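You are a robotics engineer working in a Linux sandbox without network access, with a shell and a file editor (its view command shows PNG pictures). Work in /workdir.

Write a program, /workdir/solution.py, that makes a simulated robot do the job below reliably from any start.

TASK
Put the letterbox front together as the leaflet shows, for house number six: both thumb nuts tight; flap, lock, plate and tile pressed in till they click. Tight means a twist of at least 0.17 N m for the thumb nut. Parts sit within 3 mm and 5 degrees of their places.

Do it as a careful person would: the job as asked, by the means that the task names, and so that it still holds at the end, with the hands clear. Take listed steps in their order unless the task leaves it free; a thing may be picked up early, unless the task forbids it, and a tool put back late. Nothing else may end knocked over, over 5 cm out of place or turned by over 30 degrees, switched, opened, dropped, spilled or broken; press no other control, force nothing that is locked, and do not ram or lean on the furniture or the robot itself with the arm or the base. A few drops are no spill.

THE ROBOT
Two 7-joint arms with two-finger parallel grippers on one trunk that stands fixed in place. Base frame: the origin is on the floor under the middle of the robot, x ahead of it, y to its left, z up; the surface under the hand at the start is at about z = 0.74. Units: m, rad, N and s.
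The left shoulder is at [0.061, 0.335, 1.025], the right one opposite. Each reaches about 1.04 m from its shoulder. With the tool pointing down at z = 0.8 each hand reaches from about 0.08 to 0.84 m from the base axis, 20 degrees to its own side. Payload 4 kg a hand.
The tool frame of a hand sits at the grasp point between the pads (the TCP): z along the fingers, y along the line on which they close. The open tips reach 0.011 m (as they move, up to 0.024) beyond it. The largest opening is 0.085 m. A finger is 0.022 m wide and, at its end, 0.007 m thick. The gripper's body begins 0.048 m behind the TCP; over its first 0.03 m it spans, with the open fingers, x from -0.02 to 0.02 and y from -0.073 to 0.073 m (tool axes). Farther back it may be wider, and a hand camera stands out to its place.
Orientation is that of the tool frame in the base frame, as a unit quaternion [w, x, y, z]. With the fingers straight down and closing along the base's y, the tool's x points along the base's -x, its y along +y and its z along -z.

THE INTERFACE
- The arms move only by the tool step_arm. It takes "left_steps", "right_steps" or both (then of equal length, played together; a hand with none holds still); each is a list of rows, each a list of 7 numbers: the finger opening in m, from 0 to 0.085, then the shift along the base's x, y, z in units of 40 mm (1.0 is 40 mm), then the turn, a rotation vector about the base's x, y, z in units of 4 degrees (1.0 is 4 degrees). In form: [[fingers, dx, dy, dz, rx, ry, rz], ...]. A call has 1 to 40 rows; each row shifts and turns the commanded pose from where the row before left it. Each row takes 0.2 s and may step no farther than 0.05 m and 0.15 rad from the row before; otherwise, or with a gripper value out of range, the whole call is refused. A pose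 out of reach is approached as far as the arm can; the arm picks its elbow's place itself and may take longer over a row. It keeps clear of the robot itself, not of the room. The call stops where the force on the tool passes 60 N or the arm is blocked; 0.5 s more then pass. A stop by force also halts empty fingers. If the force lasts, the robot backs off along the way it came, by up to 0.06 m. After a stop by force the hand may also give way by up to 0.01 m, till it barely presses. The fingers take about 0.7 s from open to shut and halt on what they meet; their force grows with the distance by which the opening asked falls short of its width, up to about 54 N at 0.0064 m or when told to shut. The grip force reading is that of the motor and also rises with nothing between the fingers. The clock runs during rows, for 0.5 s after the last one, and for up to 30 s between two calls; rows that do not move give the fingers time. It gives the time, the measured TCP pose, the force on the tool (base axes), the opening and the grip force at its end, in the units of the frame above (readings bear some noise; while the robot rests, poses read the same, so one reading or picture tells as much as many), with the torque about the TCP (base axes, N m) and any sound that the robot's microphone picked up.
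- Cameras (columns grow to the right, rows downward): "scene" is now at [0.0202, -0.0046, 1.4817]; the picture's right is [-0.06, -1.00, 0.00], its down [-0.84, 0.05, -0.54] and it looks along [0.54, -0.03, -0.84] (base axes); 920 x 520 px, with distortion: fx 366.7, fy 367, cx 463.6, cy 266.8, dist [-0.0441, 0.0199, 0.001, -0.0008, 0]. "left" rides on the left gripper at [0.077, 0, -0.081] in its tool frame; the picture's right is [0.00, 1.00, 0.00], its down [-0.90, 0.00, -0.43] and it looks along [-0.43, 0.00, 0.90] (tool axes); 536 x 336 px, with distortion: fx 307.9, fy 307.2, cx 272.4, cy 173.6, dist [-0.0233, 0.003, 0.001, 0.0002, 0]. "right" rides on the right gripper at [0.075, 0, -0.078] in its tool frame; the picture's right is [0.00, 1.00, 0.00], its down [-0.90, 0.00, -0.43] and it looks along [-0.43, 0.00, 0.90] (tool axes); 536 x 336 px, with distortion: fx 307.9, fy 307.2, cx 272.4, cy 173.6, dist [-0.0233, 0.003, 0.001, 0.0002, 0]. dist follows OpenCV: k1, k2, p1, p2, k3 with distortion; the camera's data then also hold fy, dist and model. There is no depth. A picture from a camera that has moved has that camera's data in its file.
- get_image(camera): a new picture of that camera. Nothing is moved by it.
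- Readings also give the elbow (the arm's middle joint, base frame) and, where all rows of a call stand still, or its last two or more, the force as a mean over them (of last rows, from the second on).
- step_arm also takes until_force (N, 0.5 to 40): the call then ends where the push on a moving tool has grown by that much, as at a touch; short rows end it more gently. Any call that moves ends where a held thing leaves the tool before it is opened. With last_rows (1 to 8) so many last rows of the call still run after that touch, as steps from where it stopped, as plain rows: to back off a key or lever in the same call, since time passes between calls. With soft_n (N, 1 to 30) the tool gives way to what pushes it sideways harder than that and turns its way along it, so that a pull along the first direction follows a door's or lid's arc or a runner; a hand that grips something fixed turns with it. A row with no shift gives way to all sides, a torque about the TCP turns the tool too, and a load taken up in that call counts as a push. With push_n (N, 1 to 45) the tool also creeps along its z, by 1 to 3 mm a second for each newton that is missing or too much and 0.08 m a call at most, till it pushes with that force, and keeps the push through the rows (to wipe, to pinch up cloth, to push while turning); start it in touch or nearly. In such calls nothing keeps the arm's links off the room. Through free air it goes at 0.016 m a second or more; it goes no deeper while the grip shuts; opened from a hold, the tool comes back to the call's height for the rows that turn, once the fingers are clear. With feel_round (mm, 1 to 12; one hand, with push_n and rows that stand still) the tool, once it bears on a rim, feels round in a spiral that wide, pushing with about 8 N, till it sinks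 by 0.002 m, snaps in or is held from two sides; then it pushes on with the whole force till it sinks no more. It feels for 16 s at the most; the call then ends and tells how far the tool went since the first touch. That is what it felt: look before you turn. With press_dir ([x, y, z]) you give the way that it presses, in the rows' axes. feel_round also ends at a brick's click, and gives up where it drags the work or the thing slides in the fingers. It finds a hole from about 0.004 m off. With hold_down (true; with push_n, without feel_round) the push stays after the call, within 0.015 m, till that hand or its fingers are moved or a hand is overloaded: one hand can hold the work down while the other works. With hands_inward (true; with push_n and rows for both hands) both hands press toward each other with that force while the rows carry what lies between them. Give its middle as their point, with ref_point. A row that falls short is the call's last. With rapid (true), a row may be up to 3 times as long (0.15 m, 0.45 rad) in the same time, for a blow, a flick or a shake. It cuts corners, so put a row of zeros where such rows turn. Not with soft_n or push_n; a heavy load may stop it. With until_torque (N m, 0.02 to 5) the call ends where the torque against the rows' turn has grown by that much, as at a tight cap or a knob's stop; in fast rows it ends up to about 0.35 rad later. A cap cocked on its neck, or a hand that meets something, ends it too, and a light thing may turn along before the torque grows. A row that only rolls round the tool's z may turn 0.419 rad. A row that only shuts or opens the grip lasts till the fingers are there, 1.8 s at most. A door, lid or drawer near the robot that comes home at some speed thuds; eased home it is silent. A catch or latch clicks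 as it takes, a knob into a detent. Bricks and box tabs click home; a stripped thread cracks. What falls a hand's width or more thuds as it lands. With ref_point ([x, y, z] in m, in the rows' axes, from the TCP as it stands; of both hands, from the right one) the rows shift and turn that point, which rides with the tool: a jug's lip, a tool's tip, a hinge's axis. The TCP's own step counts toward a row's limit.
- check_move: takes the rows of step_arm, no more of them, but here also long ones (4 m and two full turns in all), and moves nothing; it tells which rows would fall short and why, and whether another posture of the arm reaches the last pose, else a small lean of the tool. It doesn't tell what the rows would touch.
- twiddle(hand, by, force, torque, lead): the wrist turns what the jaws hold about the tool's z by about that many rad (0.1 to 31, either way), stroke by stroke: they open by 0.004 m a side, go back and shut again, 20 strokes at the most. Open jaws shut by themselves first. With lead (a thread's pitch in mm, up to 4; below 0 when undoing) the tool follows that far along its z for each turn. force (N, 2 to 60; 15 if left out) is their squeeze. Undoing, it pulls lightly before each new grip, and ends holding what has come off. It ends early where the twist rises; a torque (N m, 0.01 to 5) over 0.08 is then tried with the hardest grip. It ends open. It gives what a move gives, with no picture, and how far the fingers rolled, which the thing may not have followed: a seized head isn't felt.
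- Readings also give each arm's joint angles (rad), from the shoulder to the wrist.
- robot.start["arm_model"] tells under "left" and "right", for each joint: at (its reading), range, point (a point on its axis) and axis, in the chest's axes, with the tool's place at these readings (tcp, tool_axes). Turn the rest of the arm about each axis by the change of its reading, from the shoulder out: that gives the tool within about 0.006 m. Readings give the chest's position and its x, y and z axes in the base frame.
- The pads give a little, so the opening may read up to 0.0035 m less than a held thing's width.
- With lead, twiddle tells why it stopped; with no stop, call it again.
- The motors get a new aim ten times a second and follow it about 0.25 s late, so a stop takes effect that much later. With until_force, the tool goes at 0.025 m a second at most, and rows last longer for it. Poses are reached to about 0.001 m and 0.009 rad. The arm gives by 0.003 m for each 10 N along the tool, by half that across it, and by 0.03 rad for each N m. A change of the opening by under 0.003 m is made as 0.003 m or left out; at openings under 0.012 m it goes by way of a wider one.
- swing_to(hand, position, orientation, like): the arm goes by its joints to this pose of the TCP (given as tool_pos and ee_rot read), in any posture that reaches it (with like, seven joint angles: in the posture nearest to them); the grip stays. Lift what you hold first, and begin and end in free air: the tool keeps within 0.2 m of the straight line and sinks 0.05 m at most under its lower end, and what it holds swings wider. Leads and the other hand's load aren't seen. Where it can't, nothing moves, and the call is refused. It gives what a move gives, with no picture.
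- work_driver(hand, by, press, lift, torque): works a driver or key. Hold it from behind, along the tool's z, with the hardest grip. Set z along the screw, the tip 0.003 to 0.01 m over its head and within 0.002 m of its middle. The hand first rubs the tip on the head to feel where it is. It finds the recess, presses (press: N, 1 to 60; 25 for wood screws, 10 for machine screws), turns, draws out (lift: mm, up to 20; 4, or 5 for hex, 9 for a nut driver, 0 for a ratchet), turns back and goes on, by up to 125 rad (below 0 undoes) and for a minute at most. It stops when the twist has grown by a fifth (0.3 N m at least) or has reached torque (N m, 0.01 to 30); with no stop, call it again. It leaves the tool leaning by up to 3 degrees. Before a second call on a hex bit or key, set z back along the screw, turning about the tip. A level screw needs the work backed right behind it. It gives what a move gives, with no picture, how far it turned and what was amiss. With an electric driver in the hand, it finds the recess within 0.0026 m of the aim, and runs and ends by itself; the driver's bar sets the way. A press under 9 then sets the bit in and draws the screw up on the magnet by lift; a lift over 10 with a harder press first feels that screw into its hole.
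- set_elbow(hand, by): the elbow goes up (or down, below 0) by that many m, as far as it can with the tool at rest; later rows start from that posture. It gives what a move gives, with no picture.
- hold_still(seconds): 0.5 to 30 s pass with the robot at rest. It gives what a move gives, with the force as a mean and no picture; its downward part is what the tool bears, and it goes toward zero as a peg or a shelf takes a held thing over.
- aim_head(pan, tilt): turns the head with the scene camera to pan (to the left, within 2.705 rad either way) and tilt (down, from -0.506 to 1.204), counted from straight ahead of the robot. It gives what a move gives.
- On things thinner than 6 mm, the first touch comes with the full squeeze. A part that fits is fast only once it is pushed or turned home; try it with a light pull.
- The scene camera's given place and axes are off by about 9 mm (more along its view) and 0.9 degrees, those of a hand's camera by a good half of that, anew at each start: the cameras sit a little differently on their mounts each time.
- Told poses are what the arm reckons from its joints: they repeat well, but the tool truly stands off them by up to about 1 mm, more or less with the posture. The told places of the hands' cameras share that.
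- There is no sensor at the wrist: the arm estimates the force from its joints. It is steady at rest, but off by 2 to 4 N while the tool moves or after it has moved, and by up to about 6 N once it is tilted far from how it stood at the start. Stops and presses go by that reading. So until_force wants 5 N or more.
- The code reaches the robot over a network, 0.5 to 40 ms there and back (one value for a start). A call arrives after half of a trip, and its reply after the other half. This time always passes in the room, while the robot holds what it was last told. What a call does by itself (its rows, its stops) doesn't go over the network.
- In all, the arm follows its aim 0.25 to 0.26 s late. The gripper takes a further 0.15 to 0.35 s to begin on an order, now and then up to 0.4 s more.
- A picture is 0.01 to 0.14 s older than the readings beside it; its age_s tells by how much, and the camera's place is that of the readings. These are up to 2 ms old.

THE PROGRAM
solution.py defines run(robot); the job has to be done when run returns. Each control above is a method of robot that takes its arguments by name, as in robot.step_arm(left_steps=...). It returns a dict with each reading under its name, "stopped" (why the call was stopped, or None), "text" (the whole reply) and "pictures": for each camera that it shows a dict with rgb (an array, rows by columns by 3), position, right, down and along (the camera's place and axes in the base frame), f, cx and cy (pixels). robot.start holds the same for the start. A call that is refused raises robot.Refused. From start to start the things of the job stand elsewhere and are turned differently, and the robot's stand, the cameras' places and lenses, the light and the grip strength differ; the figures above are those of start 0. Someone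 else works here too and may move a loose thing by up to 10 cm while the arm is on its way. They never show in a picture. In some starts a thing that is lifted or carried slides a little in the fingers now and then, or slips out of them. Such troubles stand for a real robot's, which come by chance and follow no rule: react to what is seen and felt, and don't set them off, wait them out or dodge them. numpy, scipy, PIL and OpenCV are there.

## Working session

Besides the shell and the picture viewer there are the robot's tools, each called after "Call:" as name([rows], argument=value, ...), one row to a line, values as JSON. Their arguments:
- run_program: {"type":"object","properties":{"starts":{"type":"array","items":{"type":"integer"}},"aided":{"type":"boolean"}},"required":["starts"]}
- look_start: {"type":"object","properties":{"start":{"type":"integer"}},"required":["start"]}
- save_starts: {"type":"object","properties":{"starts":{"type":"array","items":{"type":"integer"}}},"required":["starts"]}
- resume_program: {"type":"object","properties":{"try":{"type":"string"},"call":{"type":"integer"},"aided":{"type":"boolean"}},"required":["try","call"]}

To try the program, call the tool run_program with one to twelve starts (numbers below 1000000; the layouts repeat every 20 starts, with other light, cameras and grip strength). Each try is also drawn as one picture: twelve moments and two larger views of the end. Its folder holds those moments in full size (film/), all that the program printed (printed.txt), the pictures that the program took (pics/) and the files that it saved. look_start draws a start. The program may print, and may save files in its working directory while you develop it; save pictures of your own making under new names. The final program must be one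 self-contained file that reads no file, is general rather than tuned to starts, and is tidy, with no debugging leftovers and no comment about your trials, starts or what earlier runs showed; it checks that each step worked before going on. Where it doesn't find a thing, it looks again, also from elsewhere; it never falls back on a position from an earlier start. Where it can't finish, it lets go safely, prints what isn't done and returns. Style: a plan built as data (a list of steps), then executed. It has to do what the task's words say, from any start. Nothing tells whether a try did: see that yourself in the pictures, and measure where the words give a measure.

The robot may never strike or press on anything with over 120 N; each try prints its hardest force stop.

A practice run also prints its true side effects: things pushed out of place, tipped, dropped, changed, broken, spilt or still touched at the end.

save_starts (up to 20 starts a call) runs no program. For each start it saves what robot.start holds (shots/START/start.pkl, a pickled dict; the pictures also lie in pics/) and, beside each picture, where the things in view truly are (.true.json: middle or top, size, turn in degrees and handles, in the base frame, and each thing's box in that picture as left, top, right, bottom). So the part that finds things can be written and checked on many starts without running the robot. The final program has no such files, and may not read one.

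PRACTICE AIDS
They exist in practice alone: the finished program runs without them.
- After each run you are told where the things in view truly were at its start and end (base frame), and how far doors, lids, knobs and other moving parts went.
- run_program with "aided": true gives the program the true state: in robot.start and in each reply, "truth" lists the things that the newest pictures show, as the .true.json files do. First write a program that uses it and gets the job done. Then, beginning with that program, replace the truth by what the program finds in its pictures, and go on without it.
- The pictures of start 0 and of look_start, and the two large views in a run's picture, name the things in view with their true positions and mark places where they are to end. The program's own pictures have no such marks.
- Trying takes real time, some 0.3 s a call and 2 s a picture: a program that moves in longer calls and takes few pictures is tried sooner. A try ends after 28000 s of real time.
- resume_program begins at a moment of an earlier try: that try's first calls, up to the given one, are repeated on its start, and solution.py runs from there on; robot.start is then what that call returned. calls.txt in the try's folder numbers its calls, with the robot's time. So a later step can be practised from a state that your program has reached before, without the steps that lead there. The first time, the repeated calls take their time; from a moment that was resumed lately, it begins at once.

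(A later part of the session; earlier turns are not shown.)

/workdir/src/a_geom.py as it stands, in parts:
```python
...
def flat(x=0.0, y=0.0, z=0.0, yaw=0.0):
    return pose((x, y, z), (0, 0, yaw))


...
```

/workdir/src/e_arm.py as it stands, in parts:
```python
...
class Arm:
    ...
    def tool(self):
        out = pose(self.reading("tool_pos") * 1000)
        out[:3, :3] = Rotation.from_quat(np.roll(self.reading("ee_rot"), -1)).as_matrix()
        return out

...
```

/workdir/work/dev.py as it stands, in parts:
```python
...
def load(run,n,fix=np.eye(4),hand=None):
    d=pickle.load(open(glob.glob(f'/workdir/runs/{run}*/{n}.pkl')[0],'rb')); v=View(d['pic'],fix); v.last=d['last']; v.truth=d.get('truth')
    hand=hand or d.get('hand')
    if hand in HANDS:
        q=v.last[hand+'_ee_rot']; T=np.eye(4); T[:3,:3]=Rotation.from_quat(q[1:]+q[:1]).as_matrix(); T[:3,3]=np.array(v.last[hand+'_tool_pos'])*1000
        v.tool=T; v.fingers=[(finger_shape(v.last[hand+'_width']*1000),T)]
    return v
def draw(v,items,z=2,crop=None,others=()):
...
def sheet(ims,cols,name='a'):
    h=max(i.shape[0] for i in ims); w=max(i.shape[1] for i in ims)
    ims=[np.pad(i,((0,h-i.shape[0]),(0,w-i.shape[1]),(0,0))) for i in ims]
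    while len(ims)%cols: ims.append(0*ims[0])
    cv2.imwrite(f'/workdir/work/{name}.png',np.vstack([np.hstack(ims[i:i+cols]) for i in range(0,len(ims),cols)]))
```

Call:
run_program(starts=[0], aided=true)

```text
start 0: the program ran to its end; ended at 109 s after 70 calls; force stops 0; side effects: none; picture: runs/005_start0/film.png
truly, at the start (base frame, m): letterbox frame middle [0.534, -0.02, 0.757], turned -93.0 degrees; letterbox hatch middle [0.602, 0.293, 0.753], turned -75.0 degrees; face panel middle [0.402, 0.253, 0.756], turned -117.0 degrees; slot flap middle [0.345, -0.045, 0.75], turned -82.0 degrees; thumb nut middle [0.429, -0.189, 0.75], turned -31.0 degrees; thumb nut middle [0.421, -0.267, 0.75], turned -100.0 degrees; lock barrel middle [0.316, -0.252, 0.751], turned -99.0 degrees; mail plate middle [0.722, -0.261, 0.747], turned -40.0 degrees; number tile middle [0.504, -0.238, 0.747], turned -43.0 degrees; letterbox leaflet middle [0.804, 0.112, 0.873], turned -93.0 degrees; panel rest middle [0.402, 0.253, 0.746], turned -117.0 degrees; boxwood sprig middle [0.521, 0.5, 0.815], turned -90.0 degrees; boxwood sprig middle [0.601, 0.5, 0.815], turned -90.0 degrees
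truly, at the end (base frame, m): letterbox frame middle [0.534, -0.02, 0.757], turned -93.0 degrees; letterbox hatch middle [0.602, 0.293, 0.753], turned -75.0 degrees; face panel middle [0.402, 0.253, 0.756], turned -117.0 degrees; slot flap middle [0.592, -0.024, 0.777], turned -93.0 degrees; thumb nut middle [0.429, -0.189, 0.75], turned -31.0 degrees; thumb nut middle [0.421, -0.267, 0.75], turned -100.0 degrees; lock barrel middle [0.316, -0.252, 0.751], turned -99.0 degrees; mail plate middle [0.722, -0.261, 0.747], turned -40.0 degrees; number tile middle [0.504, -0.238, 0.747], turned -43.0 degrees; letterbox leaflet middle [0.804, 0.112, 0.873], turned -93.0 degrees; panel rest middle [0.402, 0.253, 0.746], turned -117.0 degrees
 [2.5, -1.0, -0.9] w 12.0 
  [43] 81.4 step_arm l  [591.3  -25.5  807.7    0.05  -1.78 -93.08] F [0.7, -1.7, -0.9] w 12.0 
  [44] 82.3 step_arm l  [591.   -25.   808.1   -0.04  -1.7  -92.92] F [-0.9, -0.8, -0.8] w 12.0 
  [45] 83.2 step_arm l  [590.9  -25.1  808.1    0.05  -1.78 -93.16] F [1.3, -0.7, 0.9] w 12.0 
  [46] picture left
  [47] 84.3 step_arm l  [590.9  -25.2  807.5    0.04  -1.62 -93.16] F [1.2, -1.3, 1.7] w 12.0 
  [48] 85.4 step_arm l  [591.2  -24.1  804.3    0.14  -2.19 -93.16] F [2.2, -1.9, -1.2] w 12.0 
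  [49] 86.5 step_arm l  [591.2  -24.1  804.1    0.14  -2.19 -93.16] F [2.2, -1.5, -0.2] w 12.0 
  [50] 87.6 step_arm l  [591.   -24.5  803.6    0.14  -2.02 -93.16] F [2.4, -1.0, 1.2] w 12.0 
  [51] 88.7 step_arm l  [591.5  -24.8  801.8    0.14  -2.02 -93.16] F [1.7, -0.9, 1.5] w 12.0 
  [52] 89.8 step_arm l  [591.5  -24.9  801.6    0.13  -1.86 -93.16] F [1.5, -0.6, 2.1] w 12.0 
  [53] 90.9 step_arm l  [591.4  -25.   801.3    0.13  -1.7  -93.16] F [0.9, -0.1, 3.7] w 12.0 
  [54] 92.0 step_arm l  [591.3  -24.9  801.3    0.13  -1.7  -93.16] F [1.0, -1.0, 3.9] w 12.0 
  [55] 93.1 step_arm l  [591.3  -25.   801.     0.21  -1.62 -93.16] F [0.8, -1.1, 4.9] w 12.0 
  [56] 94.2 step_arm l  [591.1  -24.9  800.4    0.2   -1.45 -93.16] F [0.4, -0.9, 6.3] w 12.0 
  [57] 95.3 step_arm l  [591.2  -25.   799.9    0.2   -1.29 -93.16] F [0.0, -0.7, 7.9] w 12.0 
  [58] 96.4 step_arm l  [591.2  -24.9  799.9    0.2   -1.29 -93.16] F [-0.1, -0.5, 8.6] w 12.0 
  [59] 97.5 step_arm l  [591.2  -24.9  799.9    0.2   -1.29 -93.16] F [-0.6, -0.2, 10.0] w 12.0 
  [60] 98.6 step_arm l  [591.4  -24.8  800.     0.2   -1.45 -93.08] F [-1.1, 0.0, 11.3] w 12.0 
  [61] 99.7 step_arm l  [591.6  -25.1  800.     0.2   -1.45 -93.  ] F [-1.6, 0.4, 12.4] w 12.0 
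  [62] 100.8 step_arm l  [591.7  -25.1  799.9    0.2   -1.45 -93.  ] F [-2.3, 1.0, 14.4] w 12.0 
  [63] 101.9 step_arm l  [591.7  -25.1  799.9    0.2   -1.45 -93.08] F [-2.7, 1.4, 15.7] w 12.0 
  [64] 103.0 step_arm l  [591.8  -25.1  799.9    0.28  -1.53 -93.08] F [-3.3, 1.8, 17.3] w 12.0 
  [65] 104.1 step_arm l  [591.4  -24.8  799.     0.21  -1.62 -93.08] F [-4.2, 2.8, 18.5] w 12.0 ['heard: snap']
  [66] 105.2 step_arm l  [591.4  -24.8  799.     0.28  -1.53 -93.08] F [-3.9, 2.3, 19.2] w 12.0 
  [67] picture left
  [68] 107.6 step_arm l  [591.3  -24.8  798.8    0.2   -1.45 -93.08] F [-1.7, -0.5, 3.0] w 26.0 
  [69] 109.1 step_arm l  [590.   -25.5  908.8   -0.02  -2.19 -93.08] F [1.3, -0.1, 0.4] w 26.0 
  [70] picture left
```

```bash
cd /workdir; head -70 runs/005*/printed.txt
```

```text
  [1] 11.0 swing_to l  [ 330.1   469.9  1029.7    -0.24   -0.08  -90.16] F [1.7, 0.4, 0.4] w 85.3 
[-0.65  0.03 -0.17  1.89  0.    1.23 -1.09]
  [2] 21.7 swing_to r  [ 330.   -469.9  1029.8    -0.16    0.     90.16] F [0.8, 1.3, 1.4] w 85.3 
[-0.43  0.02  0.05  1.9  -0.    1.22 -1.08]
  [3] picture scene
  [4] 28.6 step_arm l  [509.6  -45.   929.9    0.43  -0.17  43.43] F [0.5, 1.2, 0.5] w 85.3 
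  [5] picture left
[537.47 -17.93 736.59   0.63   0.15 -93.07] 1.0
  [6] 32.8 step_arm l  [561.9  -40.6  931.    -0.14   0.43 143.17] F [0.3, 0.7, 0.6] w 85.3 
  [7] picture left
[531.87 -16.75 736.26  -0.08   0.41 -93.13] 1.0
  [8] 36.8 step_arm l  [ 548.9    11.3   929.1     0.16    0.04 -116.97] F [-1.3, -0.7, 0.5] w 85.3 
  [9] picture left
[531.55 -22.32 736.52  -0.23  -0.16 -93.07] 1.0
fix [-0.01 -0.11 -4.59] [0.3  0.19 0.09] [534.02 -19.68 740.     0.     0.   -93.09] 0.26375764852664885
  [10] 42.4 step_arm l  [330.4  131.5  801.1   -0.16  -0.32  90.  ] F [-0.2, -0.6, -0.1] w 0.0 
  [11] 43.3 step_arm l  [330.   129.5  770.7   -0.16   0.16  90.  ] F [0.3, 0.3, 1.0] w 0.0 
  [12] 44.9 step_arm l {'until_force': 5} [330.5  129.5  763.5   -0.16   0.16  90.  ] F [-0.3, 0.4, 2.6] w 0.0 ["stopped in row 5 (left hand): the force on the tool changed by as much as was asked; the commanded pose now lies on the row's line, as far along as the tool got"]
tip 24.439551280283197
  [13] 46.0 step_arm l  [330.5  129.5  763.5   -0.16   0.16  90.  ] F [-0.5, 0.4, 2.2] w 0.0 
  [14] 47.3 step_arm l  [329.1  130.1  850.     0.16  -0.16  89.84] F [-0.3, 0.2, -0.5] w 0.0 
  [15] 48.4 step_arm l  [330.2  130.3  799.7   -0.     0.16  89.84] F [-0.9, 0.2, 2.6] w 29.9 
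  [16] 49.3 step_arm l  [329.5  129.5  769.7   -0.     0.16  89.84] F [1.0, 1.4, -0.5] w 29.9 
  [17] 51.0 step_arm l {'until_force': 5} [330.8  130.5  763.2   -0.08  -0.08  90.32] F [0.7, 1.8, 0.0] w 29.9 ["stopped in row 6 (left hand): the force on the tool changed by as much as was asked; the commanded pose now lies on the row's line, as far along as the tool got"]
tip 23.750444442688632
  [18] 52.0 step_arm l  [330.9  130.4  763.2   -0.08  -0.08  90.32] F [0.6, 1.7, -0.4] w 29.9 
  [19] 53.4 step_arm l  [329.5  129.9  850.2   -0.     0.    90.16] F [-0.2, 0.1, -1.0] w 29.9 
  [20] 54.5 step_arm l  [329.7  129.4  799.8    0.16   0.    89.68] F [2.0, -1.5, 0.7] w 55.9 
  [21] 55.4 step_arm l  [330.2  130.4  770.    -0.     0.    90.16] F [-0.1, -0.7, 1.3] w 55.9 
  [22] 57.4 step_arm l {'until_force': 5} [330.2  129.9  759.7   -0.     0.    90.16] F [1.2, 0.8, 2.6] w 55.9 ["stopped in row 8 (left hand): the force on the tool changed by as much as was asked; the commanded pose now lies on the row's line, as far along as the tool got"]
tip 19.773439718465056
  [23] 58.5 step_arm l  [330.4  130.   759.8   -0.     0.    90.16] F [1.3, 0.7, 1.9] w 55.9 
  [24] 59.8 step_arm l  [330.   131.   850.    -0.16   0.    90.16] F [-1.4, 0.0, 0.1] w 55.9 
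  [25] 65.7 step_arm l  [345.2  -56.5  883.8   -0.01  -0.16 -82.38] F [-0.9, 0.0, 1.6] w 26.0 
  [26] picture left
found flap [344.29 -46.5  740.08   0.    -0.   -81.67] 0.8611111111111112
  [27] 67.1 step_arm l  [344.5  -46.6  797.3    0.18   0.31 -81.89] F [-1.9, -1.9, -0.1] w 26.0 
  [28] picture left
again [344.34 -45.39 740.27   0.    -0.   -81.65] 0.6062176165803109
  [29] 68.4 step_arm l  [344.6  -46.7  773.     0.15  -0.17 -81.4 ] F [-0.8, -0.9, 1.1] w 26.0 
  [30] 69.7 step_arm l  [344.5  -46.7  773.1    0.06  -0.25 -81.4 ] F [-1.0, -1.2, 3.1] w 12.0 
  [31] picture left
gripped [344.15 -44.77 741.53   0.01   1.57 -81.09] 0.7317073170731707
  [32] 71.4 step_arm l  [343.8  -46.8  862.7    0.15  -0.17 -81.4 ] F [-0.9, 0.8, -1.3] w 12.0 
  [33] 73.7 step_arm l  [592.1  -23.2  890.3   -0.17   0.32 -93.16] F [-0.9, 0.5, -2.1] w 12.0 
  [34] picture left
held flap [-2.95  0.13  0.81 -0.05  1.4   0.39] 0.7857142857142857
frame [534.06 -19.68 740.12   0.    -0.   -93.08] 1.0
  [35] 75.0 step_arm l  [591.7  -24.2  819.2    0.12  -1.37 -93.65] F [0.5, -0.4, -1.6] w 12.0 
  [36] picture left
held flap [-0.59 -0.04  0.63 -0.05  0.46 -0.16] 0.7023809523809523
frame [533.45 -19.65 740.17   0.01   0.   -92.95] 0.9775280898876404
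goal [591.08 -25.13 799.47   0.12  -1.86 -93.18]
  [37] 76.0 step_arm l  [591.6  -25.5  808.1    0.21  -1.78 -93.16] F [0.4, -1.2, -0.5] w 12.0 
  [38] 76.9 step_arm l  [590.8  -25.5  808.2    0.3   -1.85 -93.4 ] F [1.0, -1.3, 0.4] w 12.0 
  [39] 77.8 step_arm l  [591.3  -25.4  808.4   -0.19  -1.87 -93.17] F [0.8, -1.5, 1.4] w 12.0 
  [40] 78.7 step_arm l  [591.6  -25.4  808.2   -0.2   -1.71 -93.16] F [0.4, -1.9, 2.4] w 12.0 
  [41] 79.6 step_arm l  [591.2  -24.3  805.6    0.22  -2.1  -93.32] F [1.5, -1.4, 0.6] w 12.0 
  [42] 80.5 step_arm l  [590.9  -25.   806.7    0.47  -2.17 -93.39] F [2.5, -1.0, -0.9] w 12.0 
  [43] 81.4 step_arm l  [591.3  -25.5  807.7    0.05  -1.78 -93.08] F [0.7, -1.7, -0.9] w 12.0 
  [44] 82.3 step_arm l  [591.   -25.   808.1   -0.04  -1.7  -92.92] F [-0.9, -0.8, -0.8] w 12.0 
  [45] 83.2 step_arm l  [590.9  -25.1  808.1    0.05  -1.78 -93.16] F [1.3, -0.7, 0.9] w 12.0 
  [46] picture left
  [47] 84.3 step_arm l  [590.9  -25.2  807.5    0.04  -1.62 -93.16] F [1.2, -1.3, 1.7] w 12.0 
  [48] 85.4 step_arm l  [591.2  -24.1  804.3    0.14  -2.19 -93.16] F [2.2, -1.9, -1.2] w 12.0 
  [49] 86.5 step_arm l  [591.2  -24.1  804.1    0.14  -2.19 -93.16] F [2.2, -1.5, -0.2] w 12.0 
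  [50] 87.6 step_arm l  [591.   -24.5  803.6    0.14  -2.02 -93.16] F [2.4, -1.0, 1.2] w 12.0 
  [51] 88.7 step_arm l  [591.5  -24.8  801.8    0.14  -2.02 -93.16] F [1.7, -0.9, 1.5] w 12.0 
  [52] 89.8 step_arm l  [591.5  -24.9  801.6    0.13  -1.86 -93.16] F [1.5, -0.6, 2.1] w 12.0 
  [53] 90.9 step_arm l  [591.4  -25.   801.3    0.13  -1.7  -93.16] F [0.9, -0.1, 3.7] w 12.0 
```

```bash
cd /workdir/work; cat > t3.py <<'E'
from dev import *
fix=pickle.load(open('/workdir/runs/005_start0/fix_left.pkl','rb'))
ims=[]
for n in('p026','p028','p034','p036','p067','p070'):
    v=load('005',n,fix); at=flat(344.3,-46.5,740,-81.67)
    if n in('p034','p036'): 
        v0=load('005','p031',fix); at=v.tool@inv(v0.tool)@at
    if n in('p067','p070'): at=flat(534,-19.7,740,-93.08)@flat(0,58,26)
    ims.append(draw(v,[('flap',at)],2.2)[:,280:900])
sheet(ims,3)
E
python3 t3.py
```

```text
(no output)
```

View /workdir/work/a.png

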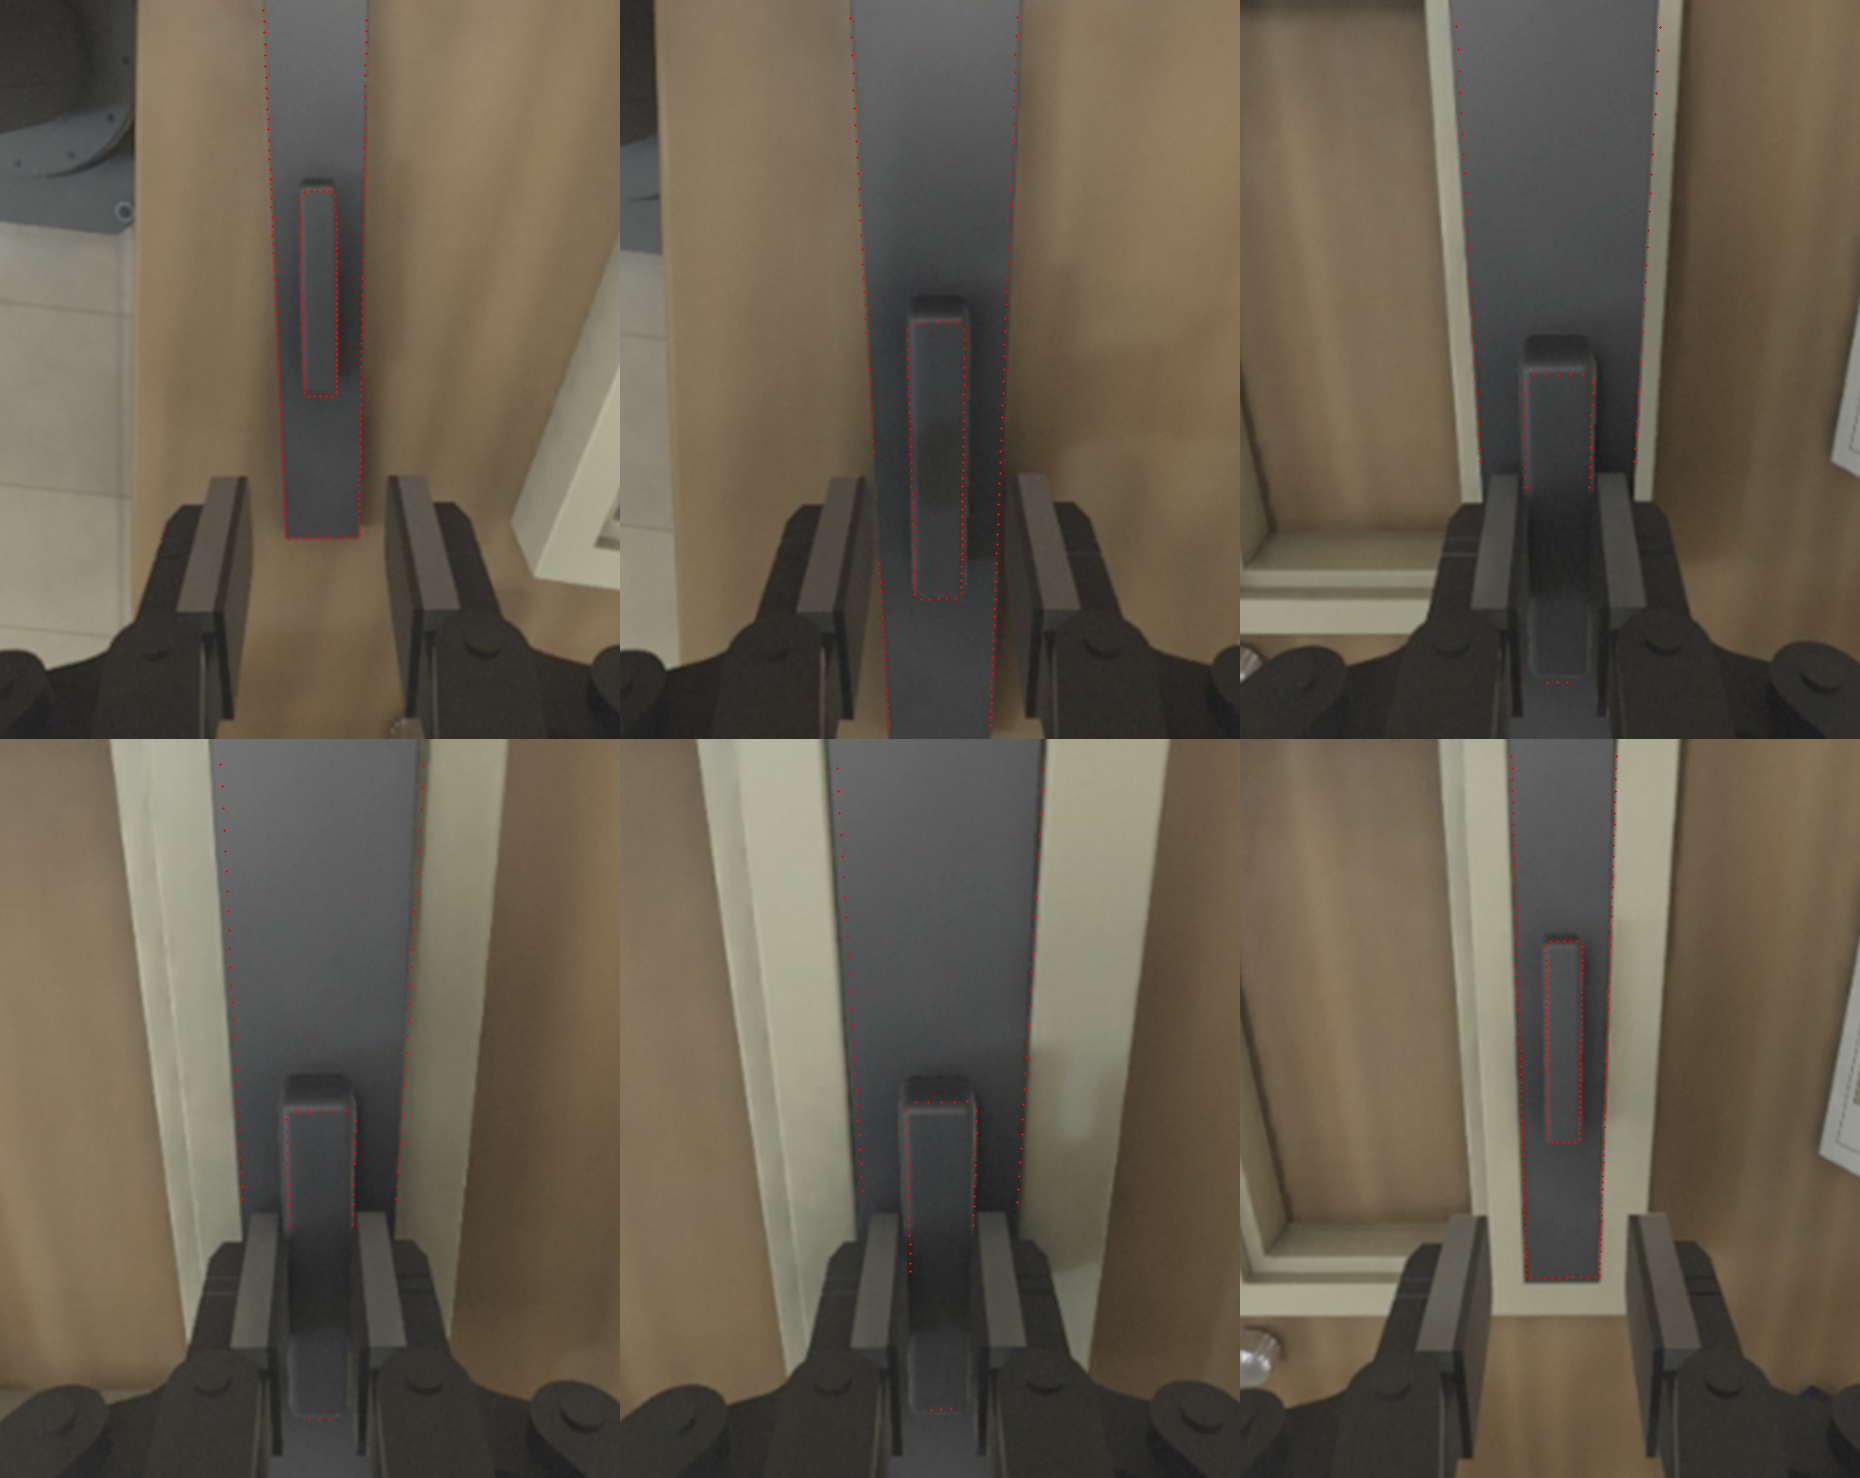

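```bash
cd /workdir && ls -la . src work runs && cat src/a_geom.py src/b_shapes.py
```

```text
.:
total 64
drwxr-xr-x  9 agent agent  4096 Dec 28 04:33 .
drwxr-xr-x 22 root  root   4096 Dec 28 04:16 ..
drwxr-xr-x  2 agent agent  4096 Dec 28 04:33 __pycache__
drwxr-xr-x  2 agent agent  4096 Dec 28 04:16 pics
drwxr-xr-x  6 agent agent  4096 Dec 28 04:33 runs
drwxr-xr-x 22 agent agent  4096 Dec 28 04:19 shots
-rw-r--r--  1 agent agent 26318 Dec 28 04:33 solution.py
drwxr-xr-x  2 agent agent  4096 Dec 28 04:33 src
drwxr-xr-x  3 agent agent  4096 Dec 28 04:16 start0
drwxr-xr-x  2 agent agent  4096 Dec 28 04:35 work

runs:
total 24
drwxr-xr-x 6 agent agent 4096 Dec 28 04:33 .
drwxr-xr-x 9 agent agent 4096 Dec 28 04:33 ..
drwxr-xr-x 3 agent agent 4096 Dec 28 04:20 002_start1
drwxr-xr-x 4 agent agent 4096 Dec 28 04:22 003_start0
drwxr-xr-x 4 agent agent 4096 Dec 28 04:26 004_start0
drwxr-xr-x 4 agent agent 4096 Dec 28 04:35 005_start0

src:
total 36
drwxr-xr-x 2 agent agent  4096 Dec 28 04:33 .
drwxr-xr-x 9 agent agent  4096 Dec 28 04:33 ..
-rw-r--r-- 1 agent agent  1395 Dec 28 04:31 a_geom.py
-rw-r--r-- 1 agent agent  3997 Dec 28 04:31 b_shapes.py
-rw-r--r-- 1 agent agent 11516 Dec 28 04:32 c_vision.py
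-rw-r--r-- 1 agent agent  5452 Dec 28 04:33 e_arm.py

work:
total 17500
drwxr-xr-x 2 agent agent    4096 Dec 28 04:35 .
drwxr-xr-x 9 agent agent    4096 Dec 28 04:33 ..
-rw-r--r-- 1 agent agent 2395820 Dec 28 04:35 a.png
-rw-r--r-- 1 agent agent  150832 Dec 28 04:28 b.png
-rw-r--r-- 1 agent agent    2146 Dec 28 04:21 base.py
-rw-r--r-- 1 agent agent 1027222 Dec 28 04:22 c.png
-rw-r--r-- 1 agent agent     272 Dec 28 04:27 cal_frame.npy
-rw-r--r-- 1 agent agent     264 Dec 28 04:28 cal_r.npy
-rw-r--r-- 1 agent agent     272 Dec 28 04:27 cal_rframe.npy
-rw-r--r-- 1 agent agent  927544 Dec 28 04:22 d.png
-rw-r--r-- 1 agent agent    1347 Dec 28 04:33 dbg.py
-rw-r--r-- 1 agent agent    1778 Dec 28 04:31 dev.py
-rw-r--r-- 1 agent agent     256 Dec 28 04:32 fix0_left.npy
-rw-r--r-- 1 agent agent     256 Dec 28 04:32 fix0_right.npy
-rw-r--r-- 1 agent agent 2488333 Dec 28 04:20 m0.png
-rw-r--r-- 1 agent agent 2806866 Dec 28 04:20 m1.png
-rw-r--r-- 1 agent agent 2381418 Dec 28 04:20 m2.png
-rw-r--r-- 1 agent agent 2757214 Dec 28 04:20 m3.png
-rw-r--r-- 1 agent agent 2880985 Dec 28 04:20 m4.png
-rw-r--r-- 1 agent agent     970 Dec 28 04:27 meas.py
-rw-r--r-- 1 agent agent    1369 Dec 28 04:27 meas2.py
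-rw-r--r-- 1 agent agent    1320 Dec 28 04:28 meas3.py
-rw-r--r-- 1 agent agent    1835 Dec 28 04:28 meas4.py
-rwxr-xr-x 1 agent agent     110 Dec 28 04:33 mk.sh
-rw-r--r-- 1 agent agent    1304 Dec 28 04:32 t1.py
-rw-r--r-- 1 agent agent     502 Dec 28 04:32 t2.py
-rw-r--r-- 1 agent agent     431 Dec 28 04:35 t3.py
-rw-r--r-- 1 agent agent    3472 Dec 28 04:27 v0.py
-rw-r--r-- 1 agent agent    1218 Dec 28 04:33 x1.py
-rw-r--r-- 1 agent agent    1393 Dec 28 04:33 x_common.py
import itertools
from dataclasses import dataclass, field

import cv2
import numpy as np
from numpy.linalg import inv, norm
from scipy.spatial.transform import Rotation

TABLE = 740.0
HANDS = ("left", "right")


# ---------------------------------------------------------------- poses

def pose(shift=(0, 0, 0), turn=(0, 0, 0)):
    """A 4 x 4 pose from a shift and a rotation vector."""
    out = np.eye(4)
    out[:3, :3] = cv2.Rodrigues(np.radians(np.asarray(turn, float)))[0]
    out[:3, 3] = shift
    return out


def flat(x=0.0, y=0.0, z=0.0, yaw=0.0):
    return pose((x, y, z), (0, 0, yaw))


def raised(at, height):
    return flat(z=height) @ at


def apply(at, points):
    return np.asarray(points, float) @ at[:3, :3].T + at[:3, 3]


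def turn_of(at):
    return np.degrees(Rotation.from_matrix(at[:3, :3]).as_rotvec())


def yaw_of(at):
    """The heading of a pose, read from its y axis so that a lean about y leaves it alone."""
    return np.degrees(np.arctan2(-at[0, 1], at[1, 1]))


def tilt_of(at):
    return np.degrees(np.arccos(np.clip(at[2, 2], -1, 1)))


def wrap(angle, period=360.0):
    return (angle + period / 2) % period - period / 2


def unit(vectors):
    return vectors / np.maximum(norm(vectors, axis=-1, keepdims=True), 1e-9)


def span(half, step):
    return np.arange(-int(half / step), int(half / step) + 1) * float(step)


DOWN = pose(turn=(0, 180, 0))


# ---------------------------------------------------------------- the shapes of the parts

def line(start, end, step=4.0):
    """Points along an edge, each with the edge's direction."""
    start, end = np.array(start, float), np.array(end, float)
    length = norm(end - start)
    along = np.linspace(1.5, length - 1.5, max(2, int(length / step)))
    way = (end - start) / length
    return np.hstack([start + along[:, None] * way, np.tile(way, (len(along), 1))])


def rect(x, y, length, width, z, step=4.0):
    corners = [(x + i * length / 2, y + j * width / 2, z) for i, j in ((-1, -1), (1, -1), (1, 1), (-1, 1))]
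    return [line(corners[i - 1], corners[i], step) for i in range(4)]


def ring(x, y, across, z, count=24):
    angle = np.arange(count) * 2 * np.pi / count
    cos, sin, nil = np.cos(angle), np.sin(angle), np.zeros(count)
    return [np.c_[x + across / 2 * cos, y + across / 2 * sin, z + nil, -sin, cos, nil]]


def box(x, y, length, width, low, high):
    return [(x - length / 2, y - width / 2, low), (x + length / 2, y + width / 2, high)]


def block_edges(length, width, height, step):
    uprights = [line((i * length / 2, j * width / 2, 0), (i * length / 2, j * width / 2, height), step)
                for i in (-1, 1) for j in (-1, 1)]
    return rect(0, 0, length, width, height, step) + rect(0, 0, length, width, 0, step) + uprights


@dataclass
class Shape:
    """A thing in its own frame: x along it, y up the leaflet's picture, z = 0 at its underside."""
    edges: list
    boxes: list = field(default_factory=list)
    posts: list = field(default_factory=list)   # upright cylinders: x, y, diameter, low, high
    faint: list = field(default_factory=list)   # edges that only disturb their neighbours


STUDS = [(-86, -12, 5, 8, 26), (86, -12, 5, 8, 26)]
SHAPES = {
    "frame": Shape(
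        edges=rect(0, 0, 250, 182, 34) + rect(0, -22, 215.6, 103.6, 34) + rect(0, 58, 215.6, 31.6, 34),
        faint=rect(0, 0, 250, 182, 0) + rect(0, -22, 215.6, 103.6, 26) + rect(0, 58, 215.6, 31.6, 26)
        + rect(0, -22, 200, 88, 26) + rect(0, 58, 200, 16, 26),
        boxes=[box(0, -82.4, 250, 17.2, 0, 34), box(0, 36, 250, 12.4, 0, 34), box(0, 82.4, 250, 17.2, 0, 34),
               box(-116.4, 0, 17.2, 182, 0, 34), box(116.4, 0, 17.2, 182, 0, 34)]),
    "flap": Shape(
        edges=rect(0, 0, 214, 30, 6, 3) + rect(0, 0, 69, 11, 20.5, 2),
        faint=rect(0, 0, 214, 30, 0) + rect(0, 0, 70, 12, 6),
        boxes=[box(0, 0, 214, 30, 0, 6), box(0, 0, 69, 11, 6, 20.5)]),
    "hatch": Shape(
        edges=rect(0, 0, 214, 102, 8, 3) + ring(3, -20, 17, 8),
        faint=rect(0, 0, 214, 102, 0) + rect(0, 42, 208, 12, 23),
        boxes=[box(0, 0, 214, 102, 0, 8), box(0, 42, 208, 12, 8, 23)],
        posts=STUDS),
    "panel": Shape(
        edges=rect(0, 0, 201.4, 55.4, 8) + ring(3, -8, 18.7, 8) + ring(-86, 0, 7.2, 8, 12) + ring(86, 0, 7.2, 8, 12)
        + rect(-41, 8, 50.8, 24.8, 8, 3) + rect(46, 0, 34.8, 44.8, 8, 3),
        faint=rect(0, 0, 202, 56, 0),
        boxes=[box(0, 0, 201.4, 55.4, 0, 8)]),
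    "nut": Shape(edges=ring(0, 0, 24.4, 17, 48), posts=[(0, 0, 24.4, 0, 17)]),
    "lock": Shape(edges=ring(0, 0, 22, 29, 32) + ring(0, 0, 23, 15, 32) + ring(0, 0, 15, 0),
                  posts=[(0, 0, 23, 15, 28), (0, 0, 16, 1, 15)]),
    "plate": Shape(edges=block_edges(50, 24, 15, 2), boxes=[box(0, 0, 50, 24, 0, 15)]),
    "tile": Shape(edges=block_edges(34, 44, 15, 2), boxes=[box(0, 0, 34, 44, 0, 15)]),
}


def tip_reach(width):
    """How far the finger tips stand beyond the TCP at an opening."""
    return np.sqrt(57.15 ** 2 - (width / 2 - 4.9) ** 2) - 32.5


def finger_shape(width):
    tip, inner = tip_reach(width), width / 2
    boxes = []
    for side in (-1, 1):
        boxes += [box(0, side * (inner + 3.7), 24, 9, tip - 40, tip + 1),
                  box(0, side * (inner + 9), 20, 16, tip - 45, tip - 5),
                  box(0, side * (inner + 18), 40, 44, -70, tip - 34)]
    return Shape(edges=[], boxes=boxes)
```

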